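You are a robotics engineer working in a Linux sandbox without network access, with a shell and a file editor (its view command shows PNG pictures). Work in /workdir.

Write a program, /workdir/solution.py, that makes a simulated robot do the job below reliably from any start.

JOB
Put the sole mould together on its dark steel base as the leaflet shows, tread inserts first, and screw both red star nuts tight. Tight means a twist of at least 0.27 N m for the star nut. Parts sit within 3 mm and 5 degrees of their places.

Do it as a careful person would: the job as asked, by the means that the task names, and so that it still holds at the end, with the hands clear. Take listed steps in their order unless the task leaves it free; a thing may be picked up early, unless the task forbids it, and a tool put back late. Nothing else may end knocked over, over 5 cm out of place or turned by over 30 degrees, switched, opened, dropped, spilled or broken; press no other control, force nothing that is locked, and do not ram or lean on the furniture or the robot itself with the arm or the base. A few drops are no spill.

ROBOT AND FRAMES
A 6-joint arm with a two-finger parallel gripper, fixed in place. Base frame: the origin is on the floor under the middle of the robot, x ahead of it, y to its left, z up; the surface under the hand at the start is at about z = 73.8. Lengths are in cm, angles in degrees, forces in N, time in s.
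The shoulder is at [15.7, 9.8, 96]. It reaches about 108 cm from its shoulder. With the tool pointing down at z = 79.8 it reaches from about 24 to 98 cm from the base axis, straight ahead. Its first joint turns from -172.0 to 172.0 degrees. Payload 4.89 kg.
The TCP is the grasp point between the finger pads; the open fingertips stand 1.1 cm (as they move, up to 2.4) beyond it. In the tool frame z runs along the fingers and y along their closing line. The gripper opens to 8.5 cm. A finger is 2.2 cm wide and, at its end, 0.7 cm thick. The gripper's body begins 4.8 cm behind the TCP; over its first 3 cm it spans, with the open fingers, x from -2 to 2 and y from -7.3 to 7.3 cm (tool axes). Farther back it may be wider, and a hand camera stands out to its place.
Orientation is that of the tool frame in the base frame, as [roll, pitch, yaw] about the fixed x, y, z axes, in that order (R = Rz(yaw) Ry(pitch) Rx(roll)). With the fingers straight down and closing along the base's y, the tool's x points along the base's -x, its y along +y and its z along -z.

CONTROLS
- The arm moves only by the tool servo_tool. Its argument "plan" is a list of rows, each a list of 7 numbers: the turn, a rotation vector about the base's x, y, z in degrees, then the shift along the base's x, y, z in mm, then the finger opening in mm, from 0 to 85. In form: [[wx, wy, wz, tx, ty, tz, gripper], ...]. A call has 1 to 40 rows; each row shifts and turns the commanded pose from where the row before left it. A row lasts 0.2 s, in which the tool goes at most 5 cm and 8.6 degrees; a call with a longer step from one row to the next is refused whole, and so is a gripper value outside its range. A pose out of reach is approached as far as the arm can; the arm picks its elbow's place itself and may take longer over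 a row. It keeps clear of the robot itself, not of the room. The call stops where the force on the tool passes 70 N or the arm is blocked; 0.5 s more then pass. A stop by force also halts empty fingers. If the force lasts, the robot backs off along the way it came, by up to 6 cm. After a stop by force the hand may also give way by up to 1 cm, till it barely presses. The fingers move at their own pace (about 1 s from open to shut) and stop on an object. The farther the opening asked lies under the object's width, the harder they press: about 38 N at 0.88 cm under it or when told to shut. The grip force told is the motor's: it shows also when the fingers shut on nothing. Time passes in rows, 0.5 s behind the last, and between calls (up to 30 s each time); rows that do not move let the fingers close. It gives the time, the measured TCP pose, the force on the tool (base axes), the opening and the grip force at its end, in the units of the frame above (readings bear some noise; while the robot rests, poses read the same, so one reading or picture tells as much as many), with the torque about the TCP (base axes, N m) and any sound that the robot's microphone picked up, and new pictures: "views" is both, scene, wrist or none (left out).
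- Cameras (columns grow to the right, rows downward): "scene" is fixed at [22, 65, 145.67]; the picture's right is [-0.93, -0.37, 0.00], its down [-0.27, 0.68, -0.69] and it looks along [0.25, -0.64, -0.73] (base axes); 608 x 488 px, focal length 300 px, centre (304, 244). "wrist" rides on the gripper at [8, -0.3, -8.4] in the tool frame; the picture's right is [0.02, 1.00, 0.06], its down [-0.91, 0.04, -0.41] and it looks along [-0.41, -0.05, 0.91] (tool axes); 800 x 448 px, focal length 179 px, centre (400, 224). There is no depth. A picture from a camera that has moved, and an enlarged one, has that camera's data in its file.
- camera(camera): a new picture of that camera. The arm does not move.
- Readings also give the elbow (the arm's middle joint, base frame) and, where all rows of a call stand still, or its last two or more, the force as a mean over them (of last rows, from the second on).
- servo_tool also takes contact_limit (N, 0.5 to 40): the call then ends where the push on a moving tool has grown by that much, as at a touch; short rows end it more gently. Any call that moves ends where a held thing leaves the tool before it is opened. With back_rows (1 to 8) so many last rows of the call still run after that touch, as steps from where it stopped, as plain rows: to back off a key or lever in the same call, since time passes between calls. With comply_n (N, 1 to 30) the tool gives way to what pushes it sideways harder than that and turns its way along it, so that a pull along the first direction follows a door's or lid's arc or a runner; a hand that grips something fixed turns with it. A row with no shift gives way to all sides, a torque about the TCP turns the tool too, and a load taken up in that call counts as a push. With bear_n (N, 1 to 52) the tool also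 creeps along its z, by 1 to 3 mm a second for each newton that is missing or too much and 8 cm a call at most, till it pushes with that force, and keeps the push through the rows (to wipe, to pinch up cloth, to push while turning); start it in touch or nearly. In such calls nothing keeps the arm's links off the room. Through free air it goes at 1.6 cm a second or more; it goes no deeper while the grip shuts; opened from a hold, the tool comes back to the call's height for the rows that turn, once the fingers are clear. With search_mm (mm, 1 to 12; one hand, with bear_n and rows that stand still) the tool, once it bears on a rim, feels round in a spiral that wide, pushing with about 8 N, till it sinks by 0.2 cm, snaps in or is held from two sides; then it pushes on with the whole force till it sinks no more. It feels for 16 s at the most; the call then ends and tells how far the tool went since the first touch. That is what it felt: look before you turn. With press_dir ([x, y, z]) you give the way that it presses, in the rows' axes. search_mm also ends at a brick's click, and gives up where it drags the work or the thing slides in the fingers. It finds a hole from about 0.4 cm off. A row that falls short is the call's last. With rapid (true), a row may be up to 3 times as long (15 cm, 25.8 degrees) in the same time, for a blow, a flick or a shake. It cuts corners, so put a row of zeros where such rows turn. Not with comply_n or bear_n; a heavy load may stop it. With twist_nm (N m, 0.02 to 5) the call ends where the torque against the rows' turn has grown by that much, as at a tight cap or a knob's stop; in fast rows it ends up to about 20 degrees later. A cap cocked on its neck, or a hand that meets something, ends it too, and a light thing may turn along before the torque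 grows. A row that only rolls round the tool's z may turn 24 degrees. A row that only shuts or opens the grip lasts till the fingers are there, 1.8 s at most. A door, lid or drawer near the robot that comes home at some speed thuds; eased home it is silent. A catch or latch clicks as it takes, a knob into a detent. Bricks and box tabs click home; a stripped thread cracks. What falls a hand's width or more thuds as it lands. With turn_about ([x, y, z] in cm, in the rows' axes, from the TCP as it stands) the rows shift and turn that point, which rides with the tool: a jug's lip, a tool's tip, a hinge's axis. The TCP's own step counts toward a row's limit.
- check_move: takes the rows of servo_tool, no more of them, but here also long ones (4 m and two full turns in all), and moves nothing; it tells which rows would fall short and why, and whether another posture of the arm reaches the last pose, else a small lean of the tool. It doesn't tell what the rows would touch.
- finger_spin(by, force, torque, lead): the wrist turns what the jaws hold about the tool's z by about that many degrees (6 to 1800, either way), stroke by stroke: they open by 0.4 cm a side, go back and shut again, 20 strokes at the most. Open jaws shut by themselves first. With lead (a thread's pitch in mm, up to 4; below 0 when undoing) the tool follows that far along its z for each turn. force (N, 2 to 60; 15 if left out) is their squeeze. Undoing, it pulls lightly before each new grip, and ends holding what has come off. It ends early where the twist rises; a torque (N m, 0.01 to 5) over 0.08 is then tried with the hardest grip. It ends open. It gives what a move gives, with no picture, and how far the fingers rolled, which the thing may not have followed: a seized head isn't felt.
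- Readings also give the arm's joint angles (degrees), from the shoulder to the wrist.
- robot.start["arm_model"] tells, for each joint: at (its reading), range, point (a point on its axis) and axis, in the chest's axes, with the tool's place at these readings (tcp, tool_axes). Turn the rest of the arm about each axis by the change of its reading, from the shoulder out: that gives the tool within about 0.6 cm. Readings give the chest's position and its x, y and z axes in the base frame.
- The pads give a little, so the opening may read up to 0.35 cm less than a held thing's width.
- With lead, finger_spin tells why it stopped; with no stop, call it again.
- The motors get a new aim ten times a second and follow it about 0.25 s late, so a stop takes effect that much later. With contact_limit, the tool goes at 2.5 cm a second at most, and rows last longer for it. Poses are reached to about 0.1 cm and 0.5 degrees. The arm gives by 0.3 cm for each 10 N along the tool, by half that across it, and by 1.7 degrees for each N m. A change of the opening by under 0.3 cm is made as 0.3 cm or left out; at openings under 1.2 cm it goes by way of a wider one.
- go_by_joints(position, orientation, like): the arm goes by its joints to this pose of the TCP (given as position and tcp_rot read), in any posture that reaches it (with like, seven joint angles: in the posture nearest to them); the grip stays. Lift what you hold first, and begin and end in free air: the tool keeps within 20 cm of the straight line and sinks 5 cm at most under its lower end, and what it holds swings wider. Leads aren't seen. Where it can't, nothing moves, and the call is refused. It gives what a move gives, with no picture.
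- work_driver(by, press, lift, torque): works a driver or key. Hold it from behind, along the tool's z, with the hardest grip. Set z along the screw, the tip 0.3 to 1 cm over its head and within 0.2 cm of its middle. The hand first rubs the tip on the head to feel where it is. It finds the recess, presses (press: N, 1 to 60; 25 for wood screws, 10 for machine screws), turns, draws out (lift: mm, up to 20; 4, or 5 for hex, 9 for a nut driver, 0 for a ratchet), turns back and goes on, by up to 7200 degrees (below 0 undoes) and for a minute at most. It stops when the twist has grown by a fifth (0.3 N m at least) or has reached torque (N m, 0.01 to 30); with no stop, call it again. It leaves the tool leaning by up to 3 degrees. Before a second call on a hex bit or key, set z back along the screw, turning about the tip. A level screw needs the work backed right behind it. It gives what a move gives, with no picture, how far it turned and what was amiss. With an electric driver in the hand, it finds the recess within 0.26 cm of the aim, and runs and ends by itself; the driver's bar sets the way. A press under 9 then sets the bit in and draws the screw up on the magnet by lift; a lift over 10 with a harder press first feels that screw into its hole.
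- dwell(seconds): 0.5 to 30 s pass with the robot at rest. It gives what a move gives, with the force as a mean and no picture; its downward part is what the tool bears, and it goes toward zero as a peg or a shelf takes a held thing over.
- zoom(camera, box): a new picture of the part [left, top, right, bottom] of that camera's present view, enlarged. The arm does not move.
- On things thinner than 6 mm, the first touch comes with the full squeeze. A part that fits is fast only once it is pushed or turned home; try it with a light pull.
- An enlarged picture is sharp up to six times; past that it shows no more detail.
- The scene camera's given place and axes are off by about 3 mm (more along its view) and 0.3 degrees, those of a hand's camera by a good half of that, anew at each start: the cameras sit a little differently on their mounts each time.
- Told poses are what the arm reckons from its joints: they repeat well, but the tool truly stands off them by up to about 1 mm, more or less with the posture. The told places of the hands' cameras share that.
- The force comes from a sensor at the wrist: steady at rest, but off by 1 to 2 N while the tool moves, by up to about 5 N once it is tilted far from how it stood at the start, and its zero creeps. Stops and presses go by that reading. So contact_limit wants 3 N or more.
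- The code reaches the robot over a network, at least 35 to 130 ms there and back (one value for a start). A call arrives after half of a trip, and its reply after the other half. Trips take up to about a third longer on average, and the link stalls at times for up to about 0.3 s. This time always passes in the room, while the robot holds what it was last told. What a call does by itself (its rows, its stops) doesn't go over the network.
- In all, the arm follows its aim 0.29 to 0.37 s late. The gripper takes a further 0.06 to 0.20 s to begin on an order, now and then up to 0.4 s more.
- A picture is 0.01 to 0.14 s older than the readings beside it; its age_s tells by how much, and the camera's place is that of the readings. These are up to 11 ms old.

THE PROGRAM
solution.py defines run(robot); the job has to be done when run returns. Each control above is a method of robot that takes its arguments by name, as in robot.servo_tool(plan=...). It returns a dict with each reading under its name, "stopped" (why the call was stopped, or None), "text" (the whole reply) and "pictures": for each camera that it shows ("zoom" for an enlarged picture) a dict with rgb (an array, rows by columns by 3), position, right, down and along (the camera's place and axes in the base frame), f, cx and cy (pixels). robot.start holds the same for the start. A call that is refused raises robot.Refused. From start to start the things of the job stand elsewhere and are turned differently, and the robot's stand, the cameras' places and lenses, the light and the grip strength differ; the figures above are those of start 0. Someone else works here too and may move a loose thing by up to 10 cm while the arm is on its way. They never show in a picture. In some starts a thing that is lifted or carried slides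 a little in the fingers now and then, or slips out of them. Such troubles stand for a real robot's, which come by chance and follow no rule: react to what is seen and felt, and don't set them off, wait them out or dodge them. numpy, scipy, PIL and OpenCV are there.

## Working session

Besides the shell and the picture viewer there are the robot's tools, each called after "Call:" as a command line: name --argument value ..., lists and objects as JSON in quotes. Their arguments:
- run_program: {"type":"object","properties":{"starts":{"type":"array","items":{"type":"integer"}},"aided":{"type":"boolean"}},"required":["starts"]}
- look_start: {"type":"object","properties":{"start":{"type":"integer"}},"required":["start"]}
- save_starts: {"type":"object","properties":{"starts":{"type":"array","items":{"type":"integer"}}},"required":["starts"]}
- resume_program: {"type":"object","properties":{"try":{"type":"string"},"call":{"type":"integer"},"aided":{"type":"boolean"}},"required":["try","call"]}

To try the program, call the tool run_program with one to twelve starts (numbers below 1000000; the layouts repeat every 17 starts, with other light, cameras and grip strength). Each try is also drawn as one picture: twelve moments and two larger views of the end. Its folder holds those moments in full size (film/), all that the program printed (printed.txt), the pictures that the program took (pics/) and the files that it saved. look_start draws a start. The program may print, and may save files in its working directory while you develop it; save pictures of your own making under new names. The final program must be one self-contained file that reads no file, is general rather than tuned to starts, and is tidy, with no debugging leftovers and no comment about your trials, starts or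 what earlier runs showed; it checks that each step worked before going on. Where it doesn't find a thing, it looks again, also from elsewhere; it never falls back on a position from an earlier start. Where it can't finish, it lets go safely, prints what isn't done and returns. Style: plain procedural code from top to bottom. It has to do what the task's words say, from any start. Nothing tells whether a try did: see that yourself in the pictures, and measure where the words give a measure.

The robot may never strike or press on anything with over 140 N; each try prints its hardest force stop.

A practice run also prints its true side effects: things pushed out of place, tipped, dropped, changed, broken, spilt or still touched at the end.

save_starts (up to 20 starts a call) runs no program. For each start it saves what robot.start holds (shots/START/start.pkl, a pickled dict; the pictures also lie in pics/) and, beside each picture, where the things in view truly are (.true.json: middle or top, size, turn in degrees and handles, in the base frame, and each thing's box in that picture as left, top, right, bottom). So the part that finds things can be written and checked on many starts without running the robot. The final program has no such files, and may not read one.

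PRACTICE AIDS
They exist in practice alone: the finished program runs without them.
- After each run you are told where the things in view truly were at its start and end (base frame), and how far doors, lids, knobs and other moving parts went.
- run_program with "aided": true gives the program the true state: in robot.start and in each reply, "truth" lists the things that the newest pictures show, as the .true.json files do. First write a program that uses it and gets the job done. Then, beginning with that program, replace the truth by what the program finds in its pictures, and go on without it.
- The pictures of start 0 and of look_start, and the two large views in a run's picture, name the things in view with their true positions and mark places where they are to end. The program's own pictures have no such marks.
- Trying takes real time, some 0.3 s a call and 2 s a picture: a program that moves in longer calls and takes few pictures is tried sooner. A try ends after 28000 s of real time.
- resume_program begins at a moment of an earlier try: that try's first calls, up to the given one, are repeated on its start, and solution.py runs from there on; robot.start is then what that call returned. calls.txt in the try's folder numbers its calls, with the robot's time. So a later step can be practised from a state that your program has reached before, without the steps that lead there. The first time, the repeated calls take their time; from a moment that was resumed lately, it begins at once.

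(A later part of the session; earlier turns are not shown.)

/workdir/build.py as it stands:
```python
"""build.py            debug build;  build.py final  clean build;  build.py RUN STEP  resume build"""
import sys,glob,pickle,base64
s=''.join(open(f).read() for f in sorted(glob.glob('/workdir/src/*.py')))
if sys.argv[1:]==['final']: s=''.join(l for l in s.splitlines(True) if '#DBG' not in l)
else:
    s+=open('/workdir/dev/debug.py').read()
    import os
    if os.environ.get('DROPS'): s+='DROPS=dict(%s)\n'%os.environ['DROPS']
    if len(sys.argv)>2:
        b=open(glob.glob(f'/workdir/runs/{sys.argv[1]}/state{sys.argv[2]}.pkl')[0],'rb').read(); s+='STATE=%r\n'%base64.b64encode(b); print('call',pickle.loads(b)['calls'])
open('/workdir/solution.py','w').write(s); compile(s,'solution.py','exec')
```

```bash
cd /workdir && sed -n 1,75p runs/032_start70/log.txt | cut -c1-230
```

```text
base 0.8182480422509562 [ 543.97 -158.33  767.75] -90.94234703724796 [-1.26 -0.09  3.2 ] [-0.16  0.02 -0.13]
  scan c35 [660.   0.] r 460
world 20 leaflet 0.95 missing [] odd [] min score 0.85
== step 0 calls 35 real 92 cpu 26 MB 270
waist insert t 51.1 calls 35 at [ 348.08 -124.29  748.71] tilt 0 cost 7.9 pick [ 354.03 -130.56  765.91  -48.04   -0.      0.  ] gaps 6 6 put [ 542.57 -155.31  789.45   89.06   -0.      0.  ] depth 8
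  close look 0.87 [0.28 0.05 0.04] [-0.   -0.    0.18]
  at pick [-0.11  0.39 -0.04] [ 0.02  0.28 -0.04] [-0.2, -0.2, 1.0]
  gripped 52.3 of 51.5 42.9 [0.0, -0.3, 1.0]
  lifted 52.3 [-0.4, 0.2, -1.4] [-0.04, -0.04, -0.02]
  hold 0.95 [-1.13  0.01  0.49] [-0.02 -1.    0.22] 52.3
  over [ 542.53 -156.02] [-0.13 -0.58 10.55] [ 0.    0.11 -0.27] drop 0 [-0.4, -0.4, -1.7] 100.8
  down [ 543.1 -156.3] 0.1 [-0.6, -0.1, -1.0] [0.04, -0.07, 0.01] None 103.0
  after 1.0 [ 0.06 -0.55  0.  ] [ 0.   -0.   -0.28]
  scan c60 [ 542.72 -164.51] r 71
  examine [(84, 0, 24.2), (84, 0, 24.1), (84, 0, 24.1)]
== step 1 calls 60 real 184 cpu 29 MB 270
heel insert t 114.7 calls 60 at [769.04 279.83 748.44] tilt 0 cost 5.2 pick [766.17 281.79 766.91 -32.8   -0.    -0.  ] gaps 6 6 put [ 544.56 -110.34  790.83   89.06   -0.      0.  ] depth 8
  close look 0.99 [0.32 0.66 0.03] [-0.   -0.    0.05]
  at pick [-0.09  0.24 -0.16] [-0.08 -0.3  -0.15] [-0.1, 0.0, 0.7]
  gripped 44.1 of 43.3 43.0 [-0.3, -0.4, 1.3]
  set down False 33.1 [766.9 282.4 796.2] 130.1 68
heel insert: it could not be lifted; trying again
  scan c75 [769.49 280.51] r 148
  scan c79 [767.99 281.31] r 63
  examine [(97, 0, -0.6), (95, 0, -0.3), (47, 180, -0.5)]
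heel insert t 147.7 calls 79 at [767.96 281.36 747.79] tilt 0 cost 5.7 pick [765.03 283.22 767.27 -31.06  -0.    -0.  ] gaps 6 6 put [ 544.56 -110.34  791.83   89.06    0.      0.  ] depth 8
  close look 0.98 [0.01 0.24 0.06] [-0.   -0.   -0.07]
  at pick [ 0.14 -0.05  0.53] [0.19 0.12 0.23] [-0.7, 0.0, 0.4]
  gripped 44.1 of 43.3 42.7 [-0.8, -0.1, 1.0]
  lifted 44.1 [-0.5, 0.0, -1.8] [0.0, -0.05, -0.01]
  hold 0.96 [-1.   -0.01  0.06] [-0.01 -2.03  0.03] 44.1
  over [ 544.54 -110.79] [-0.24 -0.31  9.89] [-0.17  0.11  0.11] drop 0 [-0.8, 0.1, -1.2] 173.9
  down [ 544.6 -110.9] 0.4 [-0.7, 0.1, -0.6] [-0.01, -0.1, 0.01] None 176.0
  after 0.97 [-0.18 -0.44  0.  ] [ 0.    0.   -0.97]
  scan c104 [ 544.53 -107.31] r 63
  examine [(92, 0, 24.0), (91, 0, 24.0), (87, 0, 24.2)]
== step 2 calls 104 real 245 cpu 36 MB 270
drag toe insert t 187.2 calls 104 [355.12  18.53 748.36] [348.94  21.28 777.96 -24.    10.     0.  ] [  37.62 -103.37    0.  ]
  close look 0.97 [0.31 0.69 0.26] [0.   0.   0.63]
  touched True [-0.12  0.7   0.18] [-0.8, 0.2, 1.4]
  dragged [  38.28 -101.7    -0.02] [-1.1, 3.2, 12.8] None
  scan c117 [393.05 -84.15] r 151
  scan c121 [393.66 -83.6 ] r 66
  examine [(93, 0, 0.5), (93, 0, 0.4)]
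toe insert t 222.2 calls 121 at [393.71 -83.79 748.87] tilt 0 cost 8.3 pick [392.83 -90.68 764.78  77.77  -0.     0.  ] gaps 6 3 put [ 543.74 -206.34  788.25  -90.94   -0.      0.  ] depth 8
  close look 0.98 [-0.07 -0.41  0.3 ] [ 0.   -0.   -0.28]
  at pick [-0.51 -0.06 -0.32] [-0.1   0.02  0.41] [-1.0, -0.5, 0.4]
  gripped 58.5 of 57.3 42.8 [-0.9, -0.3, 0.5]
  set down False 47.199999999999996 [393.  -91.  794.9] 238.3 130
toe insert: it could not be lifted; trying again
  scan c137 [393.74 -84.66] r 151
  scan c141 [391.84 -90.52] r 66
  examine [(93, 0, 0.3), (93, 0, 0.2), (31, 0, -0.2)]
toe insert t 256.7 calls 141 at [392.02 -90.47 748.62] tilt 0 cost 8.3 pick [390.92 -97.33 764.52  75.86  -0.     0.  ] gaps 6 3 put [ 543.74 -206.34  788.25  -90.94   -0.      0.  ] depth 8
  close look 0.97 [ 0.07 -0.59  0.13] [ 0.  -0.  -0.3]
  at pick [ 0.37  0.27 -0.24] [-0.03 -0.1  -0.06] [-0.4, -0.8, 0.0]
  gripped 58.9 of 57.3 42.3 [-0.3, -0.8, -0.2]
  lifted 58.9 [-0.6, -0.3, -1.7] [0.02, -0.08, -0.02]
  hold 0.99 [ 0.44 -0.23 -0.38] [0.02 1.49 0.43] 58.9
  over [ 543.92 -206.08] [-0.22 -0.12 10.76] [ 0.09 -0.08  0.02] drop 0 [-1.1, -0.3, -0.8] 281.1
  down [ 543.9 -205.9] 1.4 [-1.3, 0.5, 4.0] [0.12, 0.09, 0.01] None 283.2
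  after 0.98 [0.04 0.29 0.  ] [-0.   -0.    0.02]
  scan c162 [ 544.27 -212.97] r 66
  examine [(90, 0, 24.7), (89, 0, 24.7), (88, 0, 24.6)]
== step 3 calls 162 real 331 cpu 47 MB 270
size slug t 293.6 calls 162 at [ 692.73 -348.04  750.49] tilt 0 cost 5.2 pick [ 692.73 -348.04  773.26  -45.14   -0.      0.  ] gaps 6 6 put [ 543.9  -162.33  797.02  -30.94    0.      0.  ] depth 9
  close look 0.99 [ 0.54  0.43 -0.14] [-0.  -0.  -0.1]
  at pick [ 0.13 -0.25  0.23] [-0.28  0.14  0.04] [-0.9, -0.3, 0.3]
  gripped 16.0 of 16.0 32.7 [-0.9, -0.5, 0.3]
  lifted 16.0 [0.0, 0.4, -0.2] [-0.07, 0.01, -0.02]
  hold 0.98 [-0.3   0.14  0.29] [ 0.01 -1.22  0.  ] 16.0
  over [ 543.88 -162.48] [ 0.32  0.08 11.71] [-0.28  0.14  0.01] drop 4.6 [-0.3, -0.7, 0.4] 318.8
  down [ 544.5 -162.4] -0.4 [-0.4, -0.4, -0.1] [0.06, -0.03, 0.0] None 320.5
  after 1.0 [0.89 0.18 0.  ] [-0.   -0.    0.12]
  scan c187 [ 544.79 -162.15] r 38
```

```bash
cd /workdir && DROPS="wall=.2,plate=.3,pin=.25,bush=.5,collar=.4,nut=.4,insert=.3,slug=1" python build.py && tail -1 solution.py
```

```text
DROPS=dict(wall=.2,plate=.3,pin=.25,bush=.5,collar=.4,nut=.4,insert=.3,slug=1)
```

Call:
run_program --starts '[73,74,75,76,77,78]' --aided true

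```text
start 73: the program ran to its end; ended at 6056 s after 2575 calls; force stops 0; side effects: wj mould collar1 on the floor; picture: runs/033_start73/film.png
truly, at the start (base frame, cm): toe tread insert middle [69.5, 10.5, 73.5], turned -149.0 degrees; waist tread insert middle [45.3, 10.6, 73.5], turned 42.0 degrees; heel tread insert middle [49.3, 44.1, 73.5], turned -136.0 degrees; copper size slug middle [69.2, 42.9, 73.7], turned 130.0 degrees; green dotted mould wall middle [71.9, -41.3, 73.8], turned 60.0 degrees; orange dotted mould wall middle [51.8, 22.0, 73.8], turned 5.0 degrees; mould top plate middle [52.0, -48.8, 74.3], turned 87.0 degrees; guide pin middle [81.5, 33.5, 76.0], turned 178.0 degrees; guide pin middle [81.3, 28.5, 76.0], turned 178.0 degrees; vent pin middle [72.0, 46.0, 74.1], turned -104.0 degrees; sprue bush middle [80.1, -6.9, 74.7], turned -107.0 degrees; clamp collar middle [87.7, 22.2, 73.5], turned -173.0 degrees; guide pin middle [83.9, -30.6, 76.0], turned 178.0 degrees; vent pin middle [54.3, -28.3, 74.1], turned 150.0 degrees; clamp collar middle [44.9, -9.0, 73.5], turned -77.0 degrees; star nut middle [64.5, 38.1, 74.1], turned 6.0 degrees
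truly, at the end (base frame, cm): green dotted mould wall middle [62.7, -5.2, 76.2], turned -92.0 degrees; orange dotted mould wall middle [68.3, -5.4, 76.2], turned -92.0 degrees; mould top plate middle [65.3, -5.3, 78.1], turned 88.0 degrees; guide pin middle [61.3, 1.9, 76.2], turned 144.0 degrees; guide pin middle [70.1, 1.5, 76.2], turned -65.0 degrees; vent pin middle [65.1, -10.5, 77.9], turned 149.0 degrees; sprue bush middle [65.3, -5.4, 78.8], turned -136.0 degrees; clamp collar middle [65.9, 5.8, 78.1], turned -160.0 degrees; guide pin middle [69.5, -12.5, 76.2], turned -168.0 degrees; guide pin middle [60.7, -12.1, 76.2], turned 176.0 degrees; vent pin middle [65.5, -0.1, 77.9], turned -50.0 degrees; star nut middle [64.5, 38.1, 74.1], turned 6.0 degrees; star nut middle [56.6, -9.1, 74.5], turned 33.0 degrees; mould leaflet middle [95.4, -2.6, 86.4], turned -88.0 degrees
collar: it is no longer where it was; trying again
collar: the fingers did not close on it; trying again
collar: there is no room to grip it; trying again
Stopped: the collar could not be put in its seat. Not done: collar, star nut, tightening the nuts.
END calls 2575 real 6398 cpu 3213 MB 283

start 74: the program ran to its end; ended at 2174 s after 1008 calls; force stops 0; side effects: none; picture: runs/033_start74/film.png
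truly, at the start (base frame, cm): toe tread insert middle [94.2, -20.9, 75.4], turned -119.0 degrees; waist tread insert middle [84.4, 40.1, 75.4], turned 163.0 degrees; heel tread insert middle [56.8, 39.5, 75.4], turned 174.0 degrees; copper size slug middle [75.1, 27.0, 75.6], turned -155.0 degrees; green dotted mould wall middle [76.5, -30.2, 75.7], turned 80.0 degrees; orange dotted mould wall middle [67.0, 44.3, 75.7], turned -62.0 degrees; mould top plate middle [44.9, -24.8, 76.2], turned 66.0 degrees; guide pin middle [75.7, 47.4, 77.9], turned -177.0 degrees; vent pin middle [56.3, 45.5, 76.0], turned 137.0 degrees; sprue bush middle [57.6, 25.5, 76.6], turned 168.0 degrees; clamp collar middle [78.3, 53.5, 75.4], turned 66.0 degrees; guide pin middle [83.8, -16.3, 77.9], turned -177.0 degrees; guide pin middle [84.1, -21.3, 77.9], turned -177.0 degrees; vent pin middle [70.0, -26.8, 76.0], turned -12.0 degrees; clamp collar middle [55.8, 60.4, 75.4], turned -166.0 degrees; star nut middle [39.0, 17.8, 76.0], turned 58.0 degrees
truly, at the end (base frame, cm): copper size slug middle [49.8, 32.9, 75.8], turned -64.0 degrees; green dotted mould wall middle [60.4, 7.1, 78.1], turned -87.0 degrees; orange dotted mould wall middle [66.1, 7.4, 78.1], turned -87.0 degrees; mould top plate middle [63.1, 7.3, 80.0], turned 93.0 degrees; guide pin middle [58.4, 14.0, 78.1], turned 168.0 degrees; guide pin middle [67.2, 14.5, 78.1], turned 168.0 degrees; vent pin middle [62.8, 12.5, 79.8], turned 37.0 degrees; sprue bush middle [63.1, 7.3, 80.7], turned 139.0 degrees; guide pin middle [67.9, 0.5, 78.1], turned -145.0 degrees; guide pin middle [59.1, 0.1, 78.1], turned -166.0 degrees; vent pin middle [63.3, 2.1, 79.8], turned 81.0 degrees; clamp collar middle [63.6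, -3.8, 80.0], turned 138.0 degrees; star nut middle [63.7, -3.8, 81.5], turned -127.0 degrees; star nut middle [62.6, 18.3, 81.5], turned -110.0 degrees; mould leaflet middle [94.5, 8.8, 88.2], turned -87.0 degrees
Stopped FAILED size slug the size slug could not be put in its seat calls 383
vent pin: the fingers met something on the way down; trying again
The mould is assembled and both star nuts are tight.
END calls 1008 real 1825 cpu 320 MB 271

start 75: the program ran to its end; ended at 1810 s after 801 calls; force stops 0; side effects: none; picture: runs/033_start75/film.png
truly, at the start (base frame, cm): toe tread insert middle [48.2, -9.9, 74.7], turned 172.0 degrees; waist tread insert middle [57.0, 14.4, 74.7], turned 94.0 degrees; heel tread insert middle [57.2, 22.5, 74.7], turned 109.0 degrees; copper size slug middle [76.4, -11.6, 74.9], turned 108.0 degrees; green dotted mould wall middle [70.2, -39.4, 75.0], turned -92.0 degrees; orange dotted mould wall middle [68.2, 17.1, 75.0], turned 99.0 degrees; mould top plate middle [51.6, -32.9, 75.5], turned -26.0 degrees; guide pin middle [75.1, 26.4, 77.2], turned -179.0 degrees; guide pin middle [75.2, 21.4, 77.2], turned -179.0 degrees; vent pin middle [65.6, 23.8, 75.8], turned 48.0 degrees; sprue bush middle [46.6, 25.4, 75.9], turned 23.0 degrees; clamp collar middle [71.2, 0.8, 74.7], turned -116.0 degrees; guide pin middle [80.9, -37.5, 77.2], turned -179.0 degrees; guide pin middle [81.0, -42.5, 77.2], turned -179.0 degrees; vent pin middle [68.0, -50.8, 75.3], turned 46.0 degrees; clamp collar middle [76.6, 34.0, 74.7], turned 64.0 degrees
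truly, at the end (base frame, cm): green dotted mould wall middle [58.2, -13.2, 77.4], turned -89.0 degrees; orange dotted mould wall middle [64.0, -13.2, 77.4], turned -90.0 degrees; mould top plate middle [61.1, -13.2, 79.3], turned -89.0 degrees; guide pin middle [56.6, -6.3, 77.4], turned 136.0 degrees; guide pin middle [65.5, -6.2, 77.4], turned 170.0 degrees; vent pin middle [61.0, -8.0, 79.1], turned -83.0 degrees; sprue bush middle [61.1, -13.2, 80.1], turned -21.0 degrees; guide pin middle [65.6, -20.2, 77.4], turned -180.0 degrees; guide pin middle [56.8, -20.2, 77.4], turned -164.0 degrees; vent pin middle [61.2, -18.4, 79.1], turned 156.0 degrees; clamp collar middle [61.2, -24.3, 79.3], turned 26.0 degrees; star nut middle [61.0, -2.1, 80.8], turned 40.0 degrees; star nut middle [61.3, -24.3, 80.8], turned -72.0 degrees; mould leaflet middle [92.8, -14.5, 87.5], turned -89.0 degrees
star nut: it has shifted too far in the fingers; trying again
The mould is assembled and both star nuts are tight.
END calls 801 real 1648 cpu 232 MB 272

start 76: the program ran to its end; ended at 2343 s after 1095 calls; force stops 0; side effects: none; picture: runs/033_start76/film.png
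truly, at the start (base frame, cm): toe tread insert middle [46.7, -4.9, 74.3], turned -5.0 degrees; waist tread insert middle [63.8, 55.0, 74.3], turned -9.0 degrees; heel tread insert middle [39.4, 22.6, 74.3], turned -9.0 degrees; green dotted mould wall middle [55.0, -14.6, 74.5], turned 18.0 degrees; orange dotted mould wall middle [63.7, 38.4, 74.5], turned -84.0 degrees; mould top plate middle [50.2, -38.2, 75.0], turned -94.0 degrees; guide pin middle [68.5, 45.3, 76.7], turned -177.0 degrees; guide pin middle [68.8, 40.3, 76.7], turned -177.0 degrees; sprue bush middle [46.3, 49.4, 75.4], turned 2.0 degrees; clamp collar middle [46.6, 44.5, 74.3], turned 64.0 degrees; guide pin middle [76.4, -18.4, 76.7], turned -177.0 degrees; guide pin middle [76.7, -23.4, 76.7], turned -177.0 degrees; clamp collar middle [45.9, 8.7, 74.3], turned -22.0 degrees; star nut middle [34.4, 9.2, 74.9], turned -14.0 degrees; star nut middle [67.0, 24.8, 74.9], turned -18.0 degrees
truly, at the end (base frame, cm): copper size slug middle [50.1, 33.8, 74.6], turned -70.0 degrees; green dotted mould wall middle [53.1, 5.1, 76.9], turned -87.0 degrees; mould top plate middle [55.8, 5.2, 78.8], turned -88.0 degrees; sprue bush middle [55.9, 5.2, 79.5], turned -55.0 degrees; clamp collar middle [56.4, -6.0, 78.9], turned 53.0 degrees; clamp collar middle [55.4, 16.3, 78.9], turned -20.0 degrees; star nut middle [34.4, 9.2, 74.9], turned -14.0 degrees; star nut middle [52.9, 33.4, 75.6], turned -38.0 degrees; mould leaflet middle [87.3, 6.5, 87.1], turned -89.0 degrees
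toe insert: the arm was stopped on its way: stopped in row 13: the held thing left the tool; the commanded pos
Stopped FAILED size slug the size slug could not be put in its seat calls 427
vent pin: the fingers met something on the way down; trying again
star nut: the fingers met something on the way down; trying again
Stopped: the star nut could not be put in its seat. Not done: star nut, tightening the nuts.
END calls 1095 real 2183 cpu 704 MB 269

start 77: the program ran to its end; ended at 1444 s after 680 calls; force stops 0; side effects: none; picture: runs/033_start77/film.png
truly, at the start (base frame, cm): toe tread insert middle [38.8, 24.4, 74.2], turned -137.0 degrees; waist tread insert middle [76.0, 42.4, 74.2], turned 40.0 degrees; heel tread insert middle [69.0, -2.9, 74.2], turned 47.0 degrees; copper size slug middle [65.8, 9.1, 74.4], turned -101.0 degrees; green dotted mould wall middle [83.6, -50.2, 74.4], turned 81.0 degrees; orange dotted mould wall middle [54.2, 30.2, 74.4], turned -57.0 degrees; mould top plate middle [34.9, -11.1, 74.9], turned 130.0 degrees; guide pin middle [68.8, 32.3, 76.6], turned 180.0 degrees; guide pin middle [68.8, 27.3, 76.6], turned 180.0 degrees; vent pin middle [78.1, 22.8, 74.7], turned -17.0 degrees; sprue bush middle [69.8, 47.2, 75.3], turned 126.0 degrees; clamp collar middle [32.0, 7.6, 74.2], turned 81.0 degrees; guide pin middle [73.3, -31.7, 76.6], turned 180.0 degrees; guide pin middle [73.2, -36.7, 76.6], turned 180.0 degrees; vent pin middle [68.3, -13.4, 74.7], turned -42.0 degrees; clamp collar middle [60.9, -26.5, 74.2], turned -161.0 degrees
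truly, at the end (base frame, cm): green dotted mould wall middle [51.1, -6.9, 76.8], turned -90.0 degrees; orange dotted mould wall middle [56.9, -7.0, 76.8], turned -90.0 degrees; mould top plate middle [53.9, -7.0, 78.7], turned 90.0 degrees; guide pin middle [49.7, 0.0, 76.8], turned 151.0 degrees; guide pin middle [58.5, 0.0, 76.8], turned 147.0 degrees; vent pin middle [53.8, -12.2, 78.5], turned -102.0 degrees; sprue bush middle [53.9, -7.0, 79.4], turned 117.0 degrees; guide pin middle [58.4, -14.1, 76.8], turned -155.0 degrees; guide pin middle [49.6, -14.0, 76.8], turned -166.0 degrees; vent pin middle [54.0, -1.8, 78.5], turned -87.0 degrees; clamp collar middle [53.9, -18.0, 78.8], turned -148.0 degrees; star nut middle [53.9, -18.1, 80.3], turned -70.0 degrees; star nut middle [54.1, 4.1, 80.3], turned -5.0 degrees; mould leaflet middle [85.8, -10.6, 87.0], turned -91.0 degrees
The mould is assembled and both star nuts are tight.
END calls 680 real 1290 cpu 168 MB 269

start 78: the program ran to its end; ended at 1863 s after 831 calls; force stops 0; side effects: none; picture: runs/033_start78/film.png
truly, at the start (base frame, cm): toe tread insert middle [49.6, 4.7, 73.5], turned 162.0 degrees; waist tread insert middle [87.7, 51.0, 73.5], turned 40.0 degrees; heel tread insert middle [78.0, 0.0, 73.5], turned 98.0 degrees; copper size slug middle [57.2, 43.5, 73.7], turned -137.0 degrees; green dotted mould wall middle [79.0, -15.4, 73.7], turned 88.0 degrees; orange dotted mould wall middle [49.8, 25.2, 73.7], turned 82.0 degrees; mould top plate middle [50.7, -29.7, 74.2], turned -121.0 degrees; guide pin middle [78.8, 44.4, 75.9], turned -177.0 degrees; guide pin middle [79.0, 39.4, 75.9], turned -177.0 degrees; vent pin middle [65.5, 27.3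, 74.1], turned -163.0 degrees; sprue bush middle [76.7, 10.8, 74.6], turned 73.0 degrees; clamp collar middle [56.0, -5.4, 73.5], turned 68.0 degrees; guide pin middle [86.9, -19.3, 75.9], turned -177.0 degrees; guide pin middle [87.1, -24.3, 75.9], turned -177.0 degrees; vent pin middle [86.0, 4.0, 74.1], turned -176.0 degrees; clamp collar middle [62.9, 25.8, 73.5], turned 142.0 degrees
truly, at the end (base frame, cm): green dotted mould wall middle [63.4, 4.2, 76.1], turned -87.0 degrees; orange dotted mould wall middle [69.0, 4.5, 76.2], turned -87.0 degrees; mould top plate middle [66.2, 4.3, 78.0], turned -87.0 degrees; guide pin middle [61.5, 11.0, 76.1], turned 168.0 degrees; guide pin middle [70.3, 11.5, 76.1], turned -13.0 degrees; vent pin middle [66.0, 9.5, 77.9], turned 127.0 degrees; sprue bush middle [66.2, 4.2, 78.7], turned 62.0 degrees; clamp collar middle [66.8, -6.8, 78.1], turned 69.0 degrees; guide pin middle [71.0, -2.5, 76.1], turned -162.0 degrees; guide pin middle [62.2, -3.0, 76.1], turned -163.0 degrees; vent pin middle [66.5, -1.0, 77.8], turned 129.0 degrees; clamp collar middle [65.7, 15.4, 78.1], turned 128.0 degrees; star nut middle [65.7, 15.3, 79.6], turned 54.0 degrees; star nut middle [66.8, -6.9, 79.6], turned -180.0 degrees; mould leaflet middle [97.6, 5.8, 86.3], turned -87.0 degrees
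waist insert: the fingers did not close on it; trying again
size slug: it is no longer where it was; trying again
The mould is assembled and both star nuts are tight.
END calls 831 real 1700 cpu 323 MB 269
```

```bash
cd /workdir && awk '/^== step 3 /,/FAILED/' runs/033_start74/log.txt | cut -c1-215 | head -90
```

```text
== step 3 calls 128 real 280 cpu 56 MB 271
size slug t 244.5 calls 128 at [751.4  270.45 756.17] tilt 0 cost 5.4 pick [751.4  270.45 778.94  45.05  -0.     0.  ] gaps 6 6 put [631.67  68.58 802.89 -12.1   -0.     0.  ] depth 9
  close look 0.99 [-0.35 -0.26 -0.06] [ 0.   -0.   -0.01]
  at pick [0.44 0.18 0.18] [0.28 0.28 0.45] [-0.5, 0.0, 0.2]
  gripped 16.0 of 16.0 51.7 [-0.3, -0.4, 0.4]
  lifted 16.0 [-0.4, 0.4, -0.4] [-0.06, -0.06, -0.03]
   DROP 3 of 10
   !! stopped 140 practice drop
  set down False 6.4 [676.6 144.1 825.1] 267.0 140
size slug: the arm was stopped on its way: practice drop; trying again
  scan c147 [677.1  144.31] r 123
  scan c151 [694.19 251.28] r 38
  examine [(91, 180, -0.3), (71, 180, -0.3), (65, 0, 0.1)]
size slug t 283.9 calls 151 at [694.05 251.07 755.83] tilt 180 cost 20.0 pick [682.5  257.69 776.82 -29.81 -37.    -0.  ] gaps 6 6 put [516.55 354.83 770.87  24.46  53.     0.  ] depth 0
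  close look 0.96 [-0.12  0.33 -0.19] [-0.  -0.  -0.2]
  at pick [0.87 0.39 1.01] [ 0.05  0.09 -0.09] [-3.3, -1.2, -1.5]
  gripped 16.0 of 16.0 52.8 [-3.2, -1.8, 0.1]
  lifted 16.0 [-3.0, -1.4, -2.1] [0.08, -0.45, 0.2]
  hold 1.0 [-0.42 -0.05 -0.42] [-0.    1.96  0.  ] 16.0
  down [514.8 354.7] 0.1 [3.4, -3.2, 2.7] [0.16, 0.48, -0.4] None 314.4
  after 0.84 [-0.01  0.67  0.  ] [ 0.   -0.   -0.23]
  scan c171 [497.43 346.81] r 38
  examine [(86, 93, -0.9), (78, 89, -0.7), (49, 0, -0.3)]
size slug t 325.8 calls 171 at [497.8  347.14 756.99] tilt 93 cost 2.6 pick [497.8  347.14 779.76  25.13  -0.     0.  ] gaps 6 6 put [498.5  346.52 780.3   24.45   2.8    0.22] depth 0
  close look 1.0 [ 0.21  0.06 -0.38] [ 0.31 -0.85  0.18]
  at pick [-0.61  0.38  0.29] [ 0.09 -0.18  0.17] [-0.2, 0.2, 0.9]
  gripped 15.6 of 16.0 53.6 [-0.2, 0.2, 0.8]
  lifted 15.6 [0.0, 0.3, -0.1] [-0.07, 0.0, -0.02]
  hold 1.0 [-0.65  0.02  0.43] [ 0.   -1.19  0.  ] 15.6
  down [498.6 347. ] -0.0 [0.6, -0.2, 3.1] [0.02, 0.09, 0.0] None 352.9
  after 0.79 [-1.24  0.08 -0.  ] [ 0.   -0.    0.74]
  scan c191 [496.21 346.23] r 38
  examine [(86, 93, -0.4), (78, 89, -0.2), (55, 0, -0.2)]
  scan c195 [496.48 346.21] r 38
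  examine [(84, 93, -0.1), (74, 93, -0.0), (52, 0, -0.1)]
size slug t 367.9 calls 195 at [496.33 346.16 757.88] tilt 93 cost 2.7 pick [496.33 346.16 780.65  25.05   0.     0.  ] gaps 6 6 put [498.69 346.76 780.29  24.45   3.49  -0.12] depth 0
  close look 1.0 [ 0.14  0.11 -0.5 ] [ 0.47 -0.12  0.1 ]
  at pick [-0.15 -0.47  0.45] [ 0.14  0.18 -0.15] [-0.1, 0.3, 0.9]
  gripped 15.6 of 16.0 52.6 [-0.2, 0.3, 1.2]
  lifted 15.6 [-0.1, 0.7, -0.2] [-0.11, -0.01, -0.01]
  hold 1.0 [-0.15 -0.03  0.57] [ 0.   -0.98 -0.  ] 15.6
  down [499.  347.5] 0.9 [0.1, 0.3, 3.0] [-0.04, 0.03, 0.02] None 395.6
  after 0.96 [-1.    0.14 -0.  ] [ 0.   -0.   -0.02]
  scan c216 [496.45 346.28] r 38
  examine [(82, 93, 0.3), (71, 93, 0.2), (50, 0, -0.1)]
size slug t 405.2 calls 216 at [496.62 346.21 758.15] tilt 93 cost 2.7 pick [496.62 346.21 780.92  24.21  -0.     0.  ] gaps 6 6 put [498.49 346.76 780.3   24.45   3.03  -0.34] depth 0
  close look 0.99 [-0.13  0.37 -0.6 ] [ 0.62 -0.59  0.37]
  at pick [-0.09  0.43 -0.19] [-0.21  0.23  0.19] [0.2, 0.3, 0.6]
  gripped 15.6 of 16.0 52.2 [0.1, 1.0, 0.8]
  lifted 15.6 [0.0, 0.6, 0.1] [-0.09, 0.0, 0.0]
  hold 0.98 [-0.44 -0.05  0.45] [ 0.   -1.25 -0.01] 15.6
  down [499.1 347.2] 1.1 [-0.4, 0.2, 3.1] [-0.04, -0.02, 0.01] None 434.6
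  after 0.88 [ 0.11  0.26 -0.  ] [ 0.   -0.    0.49]
  scan c238 [497.56 346.4 ] r 38
  examine [(83, 93, -0.5), (75, 93, -0.5), (51, 0, -0.3)]
size slug t 444.1 calls 238 at [497.66 346.37 757.41] tilt 93 cost 2.7 pick [497.66 346.37 780.18  24.55  -0.     0.  ] gaps 6 6 put [498.71 346.55 780.29  24.45   3.33   0.38] depth 0
  close look 1.0 [ 0.27  0.04 -0.4 ] [ 0.42 -0.25  0.18]
  at pick [1.11 0.28 0.08] [-0.36  0.06 -0.15] [0.5, 0.9, 0.4]
  gripped 15.6 of 16.0 54.5 [0.3, 0.5, 0.5]
  lifted 15.6 [-0.3, 0.7, -0.4] [-0.11, -0.05, -0.02]
  hold 1.0 [-0.47 -0.01  0.43] [ 0.   -0.87 -0.  ] 15.6
  down [498.9 347.4] 0.3 [-0.1, 0.0, 3.6] [0.01, 0.03, 0.01] None 472.1
  after 0.86 [-0.09  0.23 -0.  ] [ 0.   -0.    0.23]
  scan c259 [497.36 346.38] r 38
  examine [(86, 93, -0.7), (78, 88, -0.5), (53, 0, -0.2)]
size slug t 481.8 calls 259 at [497.22 346.15 757.23] tilt 93 cost 2.7 pick [497.22 346.15 780.    24.75   0.     0.  ] gaps 6 6 put [498.6  346.53 780.3   24.45   3.04   0.3 ] depth 0
  close look 1.0 [ 0.08  0.07 -0.39] [ 0.28 -0.63 -0.08]
  at pick [-0.31 -0.28  0.01] [-0.31 -0.03 -0.25] [-0.2, 0.0, 0.8]
  gripped 15.6 of 16.0 56.3 [0.0, 0.6, 1.3]
  lifted 15.6 [-0.1, 0.7, -0.5] [-0.11, -0.02, -0.02]
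  hold 0.93 [-0.29 -0.13  0.24] [ 0.   -0.79 -0.01] 15.6
  down [498.4 346.8] 0.4 [-0.2, 0.4, 2.1] [-0.06, -0.06, 0.01] None 509.0
  after 0.84 [-0.8   0.01 -0.  ] [ 0.   -0.    0.25]
  scan c280 [496.65 346.16] r 38
  examine [(84, 93, -0.5), (71, 93, -0.5), (48, 0, 0.1)]
size slug t 518.6 calls 280 at [496.73 346.2  757.45] tilt 93 cost 2.7 pick [496.73 346.2  780.22  24.75  -0.     0.  ] gaps 6 6 put [498.7  346.62 780.29  24.45   3.38   0.21] depth 0
  close look 1.0 [ 0.14 -0.17 -0.55] [ 0.26 -0.24  0.08]
  at pick [0.08 0.45 0.08] [-0.05 -0.13  0.35] [-0.3, 0.4, 1.0]
  gripped 15.6 of 16.0 54.7 [-0.4, 0.4, 1.4]
  lifted 15.6 [-0.4, 0.2, 0.1] [-0.04, -0.07, -0.02]
  hold 1.0 [-0.43 -0.01  0.43] [ 0.  -0.7 -0. ] 15.6
  down [498.9 347.5] 0.4 [-0.6, 0.2, 3.4] [-0.06, -0.06, 0.02] None 548.6
  after 0.82 [-0.76  0.47 -0.  ] [ 0.   -0.    0.39]
  scan c304 [496.69 346.61] r 38
  examine [(84, 93, -0.3), (79, 89, -0.1), (49, 0, -0.1)]
size slug t 558.4 calls 304 at [496.78 346.72 757.63] tilt 93 cost 2.7 pick [496.78 346.72 780.4   24.82  -0.     0.  ] gaps 6 6 put [498.56 346.67 780.3   24.45   3.11  -0.05] depth 0
  close look 1.0 [-0.21  0.04 -0.52] [ 0.27 -0.58  0.06]
  at pick [ 0.17 -0.21  0.88] [-0.31  0.19  0.38] [-0.1, 0.5, 1.0]
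  gripped 15.6 of 16.0 52.8 [-0.1, 0.2, 1.5]
  lifted 15.6 [-0.3, 0.1, -0.1] [-0.03, -0.05, -0.01]
```

```bash
cd /workdir && awk '/^== step 3 /,/FAILED/' runs/033_start76/log.txt | grep -E '^size|examine|hold|after' | cut -c1-200 | head -50; echo; grep -A400 -m1 '^star nut' runs/033_start76/log.txt | grep -E '^star|examine|hold|after' | cut -c1-200 | head -50
```

```text
size slug t 296.5 calls 149 at [ 864.37 -259.3   744.77] tilt 0 cost 5.1 pick [ 864.37 -259.3   767.54  -29.95   -0.      0.  ] gaps 6 6 put [558.51  47.53 791.55 -12.5    0.     0.  ] depth 9
size slug: the arm was stopped on its way: practice drop; trying again
  examine [(54, 5, 22.8)]
  examine [(49, 5, 22.2)]
  examine [(83, 93, 23.4), (83, 93, 23.4), (82, 93, 23.3)]
size slug t 368.2 calls 179 at [596.01  25.32 769.97] tilt 93 cost 16.6 pick [608.    31.61 792.74  27.7   -0.     0.  ] gaps 6 6 put [519.95 334.96 768.17  22.47   3.35   0.62] depth 0
  hold 0.97 [0.02 0.08 0.26] [-0.   -1.98  0.01] 16.0
  after 0.84 [ 0.35 -1.02 -0.  ] [-0.    0.   -0.94]
  examine [(82, 92, -0.6), (71, 92, -0.6), (33, 0, -0.1)]
size slug t 414.7 calls 199 at [505.97 328.57 745.85] tilt 92 cost 2.6 pick [505.97 328.57 768.62  21.15  -0.     0.  ] gaps 6 6 put [507.08 329.71 768.98  22.47   2.37   0.44] depth 0
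  hold 0.98 [-0.41 -0.01  0.21] [-0.   -3.74  0.  ] 15.6
  after 0.84 [-0.31  0.27 -0.  ] [-0.    0.    0.18]
  examine [(82, 93, -0.4), (69, 93, -0.3), (38, 0, -0.0)]
size slug t 456.0 calls 223 at [505.39 329.61 746.2 ] tilt 93 cost 2.7 pick [505.39 329.61 768.97  22.47  -0.     0.  ] gaps 6 6 put [507.24 330.12 768.96  22.47   3.15  -0.35] depth 0
  hold 0.98 [-0.1  -0.02  0.32] [-0.   -3.13 -0.  ] 15.6
  after 0.78 [-1.02  0.52 -0.  ] [-0.    0.    0.17]
  examine [(81, 92, -0.6), (73, 92, -0.7), (37, 0, -0.1)]
  examine [(82, 92, -0.6), (68, 93, -0.6), (35, 82, -0.5)]
size slug t 497.2 calls 248 at [504.81 329.89 745.89] tilt 92 cost 2.7 pick [504.81 329.89 768.66  22.39  -0.     0.  ] gaps 6 6 put [506.96 330.09 768.98  22.47   2.47  -0.55] depth 0
  hold 0.95 [-0.3  -0.    0.33] [-0.   -3.61 -0.  ] 15.6
  after 0.79 [-0.24  0.67 -0.  ] [-0.    0.    0.15]
  examine [(78, 93, -0.2), (78, 92, -0.2), (77, 93, -0.3)]
  examine [(82, 93, -0.5), (81, 93, -0.5), (79, 93, -0.4)]
size slug t 546.9 calls 276 at [505.34 329.99 746.06] tilt 93 cost 2.9 pick [505.34 329.99 768.83  22.15  -0.     0.  ] gaps 6 6 put [506.91 330.72 768.95  22.47   2.96  -2.06] depth 0
  hold 0.97 [-0.37  0.    0.32] [-0.   -3.44  0.  ] 15.6
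  after 0.84 [ 0.06 -0.35 -0.  ] [-0.    0.   -0.03]
  examine [(84, 93, -0.6), (73, 93, -0.6), (41, 0, -0.1)]
size slug t 589.4 calls 297 at [505.93 329.1  745.96] tilt 93 cost 2.6 pick [505.93 329.1  768.73  21.72   0.     0.  ] gaps 6 6 put [507.16 329.99 768.97  22.47   2.84  -0.13] depth 0
  hold 0.98 [-0.54 -0.02  0.2 ] [-0.   -3.69 -0.  ] 15.6
  after 0.81 [-0.11 -0.28 -0.  ] [-0.    0.    0.19]
  examine [(83, 93, -0.1), (70, 93, -0.1), (35, 0, 0.0)]
size slug t 625.3 calls 317 at [505.74 329.08 746.46] tilt 93 cost 2.6 pick [505.74 329.08 769.23  21.92   0.     0.  ] gaps 6 6 put [507.08 329.96 768.97  22.47   2.62  -0.13] depth 0
  hold 0.92 [-0.25  0.02  0.15] [-0.   -3.37 -0.  ] 15.6
  after 0.81 [-0.18 -0.33 -0.  ] [-0.    0.   -0.04]
  examine [(84, 93, -0.7), (72, 93, -0.7), (38, 0, 0.0)]
size slug t 661.8 calls 337 at [505.62 328.95 745.87] tilt 93 cost 2.6 pick [505.62 328.95 768.64  22.13  -0.     0.  ] gaps 6 6 put [507.23 329.93 768.97  22.47   2.93   0.09] depth 0
  hold 0.98 [-0.29 -0.03  0.22] [-0.   -3.38 -0.  ] 15.6
  after 0.77 [-0.33 -0.2  -0.  ] [-0.    0.    0.33]
  examine [(77, 82, -1.6), (73, 87, -0.9), (72, 87, -0.8)]
  examine [(86, 93, -0.7), (82, 88, -0.7), (80, 88, -0.5)]
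size slug t 708.7 calls 361 at [505.49 329.1  745.88] tilt 93 cost 2.7 pick [505.49 329.1  768.65  22.6   -0.     0.  ] gaps 6 6 put [507.2  330.28 768.96  22.47   3.2   -0.76] depth 0
  hold 0.98 [-0.3  -0.01  0.28] [-0.   -3.12  0.  ] 15.6
  after 0.78 [-0.68  0.08 -0.  ] [-0.    0.    0.25]
  examine [(86, 93, -0.6), (74, 93, -0.6), (38, 0, -0.1)]
  examine [(74, 92, 0.1), (73, 87, 0.0), (73, 92, 0.1)]
size slug t 757.5 calls 386 at [504.96 329.75 746.6 ] tilt 92 cost 2.6 pick [504.96 329.75 769.37  21.71  -0.     0.  ] gaps 6 6 put [506.79 330.05 768.98  22.47   2.04  -0.63] depth 0
  hold 0.98 [-0.79  0.01  0.19] [-0.   -4.32 -0.  ] 15.6
  after 0.81 [-0.64 -0.16 -0.  ] [-0.    0.   -0.17]
  examine [(82, 93, -0.8), (69, 93, -0.8), (34, 0, -0.1)]
size slug t 800.7 calls 406 at [504.97 329.46 745.76] tilt 93 cost 2.6 pick [504.97 329.46 768.53  21.69  -0.     0.  ] gaps 6 6 put [507.17 329.87 768.97  22.47   2.74   0.16] depth 0

star nut t 1744.0 calls 904 at [669.61 247.81 752.74] tilt 0 cost 3.1 pick [669.61 247.81 769.23  42.24  -0.     0.  ] gaps 6 6 put [553.49 162.43 824.77   2.5    0.     0.  ] depth 9
star nut: the arm was stopped on its way: practice drop; trying again
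  examine [(84, 180, 0.2), (80, 180, 0.2), (54, 0, 0.4)]
star nut t 1778.8 calls 926 at [597.77 249.86 744.44] tilt 180 cost 21.0 pick [595.01 254.13 764.48 -57.01 -37.    -0.  ] gaps 6 6 put [538.52 346.13 761.53  51.77  53.     0.  ] depth 0
  hold 0.81 [ 0.11  0.1  -0.18] [-0.   -0.24  0.11] 40.0
  after 0.79 [0.35 0.05 0.  ] [ 0.   -0.   -0.14]
  examine [(76, 90, -0.0), (76, 90, 0.1), (75, 90, 0.1)]
star nut t 1824.8 calls 949 at [526.32 330.72 756.47] tilt 90 cost 19.8 pick [519.51 322.24 770.9   51.19 -37.    -0.  ] gaps 6 6 put [519.47 335.09 764.12  22.71  53.16   0.  ] depth 0
star nut: the fingers met something on the way down; trying again
  examine [(78, 90, 0.2), (78, 90, 0.2), (78, 90, 0.2)]
star nut t 1878.3 calls 965 at [526.21 330.52 756.7 ] tilt 90 cost 19.7 pick [519.44 322.02 771.13  51.44 -37.     0.  ] gaps 6 6 put [519.42 335.09 764.18  22.78  52.91  -0.  ] depth 0
star nut: the fingers met something on the way down; trying again
  examine [(75, 90, 0.6), (75, 90, 0.6), (74, 90, 0.6)]
star nut t 1933.7 calls 982 at [526.35 330.62 757.04] tilt 90 cost 21.7 pick [519.61 322.08 771.47  51.75 -37.     0.  ] gaps 6 6 put [519.45 335.04 764.18  22.54  52.92  -0.  ] depth 0
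star nut: the fingers met something on the way down; trying again
  examine [(75, 90, 0.0), (75, 90, 0.0), (75, 90, -0.0)]
star nut t 1988.0 calls 997 at [526.38 330.65 756.5 ] tilt 90 cost 23.8 pick [519.63 322.14 770.93  51.58 -37.    -0.  ] gaps 6 6 put [519.5  334.92 764.18  22.02  52.92   0.  ] depth 0
star nut: the fingers met something on the way down; trying again
  examine [(75, 90, 0.3), (75, 90, 0.3), (74, 90, 0.3)]
star nut t 2045.7 calls 1012 at [526.37 330.64 756.77] tilt 90 cost 25.7 pick [519.66 322.09 771.19  51.85 -37.     0.  ] gaps 6 6 put [519.42 335.07 764.19  22.71  52.87  -0.  ] depth 0
star nut: the fingers met something on the way down; trying again
  examine [(75, 90, -0.8), (74, 90, -0.5), (73, 90, -0.5)]
star nut t 2103.5 calls 1027 at [526.54 330.89 755.75] tilt 90 cost 27.7 pick [519.77 322.38 770.18  51.5  -37.    -0.  ] gaps 6 6 put [519.43 334.93 764.25  22.18  52.64   0.  ] depth 0
star nut: the fingers met something on the way down; trying again
  examine [(76, 90, -0.2), (76, 90, -0.3), (76, 90, -0.2)]
star nut t 2161.4 calls 1042 at [526.29 330.68 756.28] tilt 90 cost 29.7 pick [519.53 322.17 770.7   51.54 -37.     0.  ] gaps 6 6 put [519.49 334.98 764.16  22.26  52.99   0.  ] depth 0
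star nut: the fingers met something on the way down; trying again
  examine [(77, 90, -0.3), (76, 90, -0.3), (76, 90, -0.2)]
star nut t 2213.8 calls 1057 at [526.49 330.64 756.24] tilt 90 cost 31.7 pick [519.71 322.14 770.66  51.39 -37.     0.  ] gaps 6 6 put [519.37 335.1  764.24  22.88  52.69  -0.  ] depth 0
star nut: the fingers met something on the way down; trying again
  examine [(76, 90, -1.2), (76, 90, -1.2), (74, 90, -0.8)]
star nut t 2263.6 calls 1072 at [526.86 330.71 755.34] tilt 90 cost 33.7 pick [520.09 322.2  769.77  51.51 -37.    -0.  ] gaps 6 6 put [519.44 334.92 764.25  22.14  52.64   0.  ] depth 0
star nut: the fingers met something on the way down; trying again
  examine [(77, 90, 0.1), (76, 90, 0.1), (76, 90, 0.1)]
star nut t 2313.9 calls 1087 at [526.56 330.55 756.61] tilt 90 cost 35.7 pick [519.83 322.01 771.03  51.72 -37.     0.  ] gaps 6 6 put [519.47 334.96 764.19  22.22  52.85   0.  ] depth 0
star nut: the fingers met something on the way down; trying again
```

```bash
cd /workdir && grep -A400 '^== step 15' runs/033_start73/log.txt | grep -vE 'scan c' | cut -c1-200 | head -60; grep -c DROP runs/033_start*/log.txt
```

```text
== step 15 calls 1152 real 2738 cpu 1155 MB 281
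  examine [(59, 83, -2.3), (58, 83, -2.4), (56, 83, -2.4)]
  examine [(63, 108, 21.9), (62, 108, 21.5), (53, 107, 21.9)]
  examine [(59, 86, 62.3), (57, 86, 62.5), (55, 84, -0.0)]
  examine [(48, 83, -3.7), (46, 83, -3.3), (43, 90, -1.5)]
  examine [(60, 88, 15.0), (58, 83, -3.7), (53, 110, 9.5)]
  examine [(59, 84, -2.5), (50, 84, -1.0), (50, 108, 12.0)]
  examine [(54, 82, -2.8), (53, 87, 0.2), (53, 94, -3.6)]
  examine [(57, 110, 12.4), (52, 109, 13.3), (52, 83, -2.5)]
  examine [(64, 83, -3.8), (57, 82, -3.0), (51, 69, 4.6)]
  examine [(60, 86, -3.5), (59, 82, -3.5), (45, 24, -0.9)]
  examine [(55, 83, -2.1), (51, 93, -3.7), (49, 93, -3.8)]
  examine [(66, 82, -0.4), (65, 83, 0.2), (47, 98, -0.8)]
  examine [(61, 84, 4.7), (57, 107, 28.2), (57, 107, 27.9)]
  examine [(51, 110, -1.3), (47, 88, 9.4), (40, 75, -0.6)]
  examine [(66, 92, 17.7), (63, 91, 19.6), (56, 90, 18.4)]
  examine [(46, 87, 21.8)]
collar: there is no room to grip it; trying again
  examine [(63, 84, 4.1), (60, 107, 26.8), (58, 84, 1.3)]
  examine [(62, 83, 4.1), (62, 83, 4.1), (62, 83, 4.1)]
  examine [(59, 107, 8.9), (51, 107, 29.6), (44, 105, 24.3)]
  examine [(42, 108, 3.5), (39, 71, 14.6), (36, 93, 3.1)]
  examine [(47, 71, 0.5), (42, 71, 7.6), (41, 95, 0.4)]
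  examine [(60, 86, -2.9), (57, 82, -1.8), (54, 82, -2.1)]
  examine [(59, 87, 63.0), (59, 87, 56.8), (59, 87, 63.1)]
  examine [(44, 70, -1.4), (39, 78, -1.2)]
  examine [(59, 82, -3.1), (51, 70, -0.8), (47, 111, -2.1)]
  examine [(48, 97, 5.4), (45, 84, 1.1), (44, 84, 4.5)]
  examine [(56, 108, 22.3), (55, 83, 2.1), (54, 83, 1.3)]
  examine [(46, 87, 22.9)]
  examine [(44, 94, 30.2)]
collar: there is no room to grip it; trying again
  examine [(57, 84, 3.0), (56, 84, 2.8), (55, 108, 0.8)]
  examine [(64, 84, 4.2), (63, 84, 3.3), (57, 107, 26.5)]
  examine [(40, 92, -0.9), (39, 93, 2.3), (37, 88, 2.3)]
  examine [(54, 99, 14.9), (45, 92, -3.4), (40, 106, 11.3)]
  examine [(73, 108, -0.5), (55, 83, 3.1), (55, 109, 23.9)]
collar: there is no room to grip it; trying again
  examine [(59, 108, 22.8), (58, 108, 23.2), (55, 83, 1.9)]
  examine [(53, 83, -1.1), (47, 93, -0.2), (44, 108, 11.2)]
  examine [(60, 86, 72.5), (58, 86, 74.1), (55, 85, -0.7)]
  examine [(57, 83, 3.4), (52, 83, -1.4), (52, 83, -1.1)]
  examine [(61, 108, 24.2), (60, 108, 23.8), (57, 107, 21.1)]
  examine [(62, 82, 10.1), (61, 84, 5.1), (55, 103, 10.3)]
  examine [(68, 84, 3.4), (66, 84, 3.3), (61, 84, 3.3)]
  examine [(62, 84, 4.5), (61, 83, 5.0), (55, 107, 9.0)]
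  examine [(57, 97, -1.8), (56, 83, 1.3), (56, 109, 22.9)]
  examine [(58, 82, -1.8), (56, 82, -1.7), (44, 85, 0.7)]
  examine [(59, 109, 23.0), (54, 83, 2.4), (53, 82, 1.8)]
  examine [(53, 88, 8.2), (49, 82, -3.7), (48, 84, 8.7)]
  examine [(47, 83, 1.3), (46, 109, 18.8), (45, 83, 0.8)]
  examine [(46, 92, 29.6), (42, 88, 29.9)]
collar: there is no room to grip it; trying again
  examine [(61, 83, 3.2), (60, 83, 2.8), (60, 83, 3.1)]
  examine [(62, 83, 4.8), (60, 83, 5.0), (55, 107, 27.8)]
  examine [(58, 84, 3.4), (57, 104, 10.9), (56, 105, 10.4)]
  examine [(40, 105, 14.1), (35, 84, 5.1)]
  examine [(55, 82, -3.7), (54, 88, -2.0), (53, 90, 3.6)]
  examine [(59, 107, 18.3), (58, 84, -1.6), (57, 84, -1.7)]
  examine [(62, 73, 17.9), (49, 86, 18.9), (49, 86, 19.1)]
runs/033_start73/log.txt:7
runs/033_start74/log.txt:8
runs/033_start75/log.txt:8
runs/033_start76/log.txt:8
runs/033_start77/log.txt:6
runs/033_start78/log.txt:4
```

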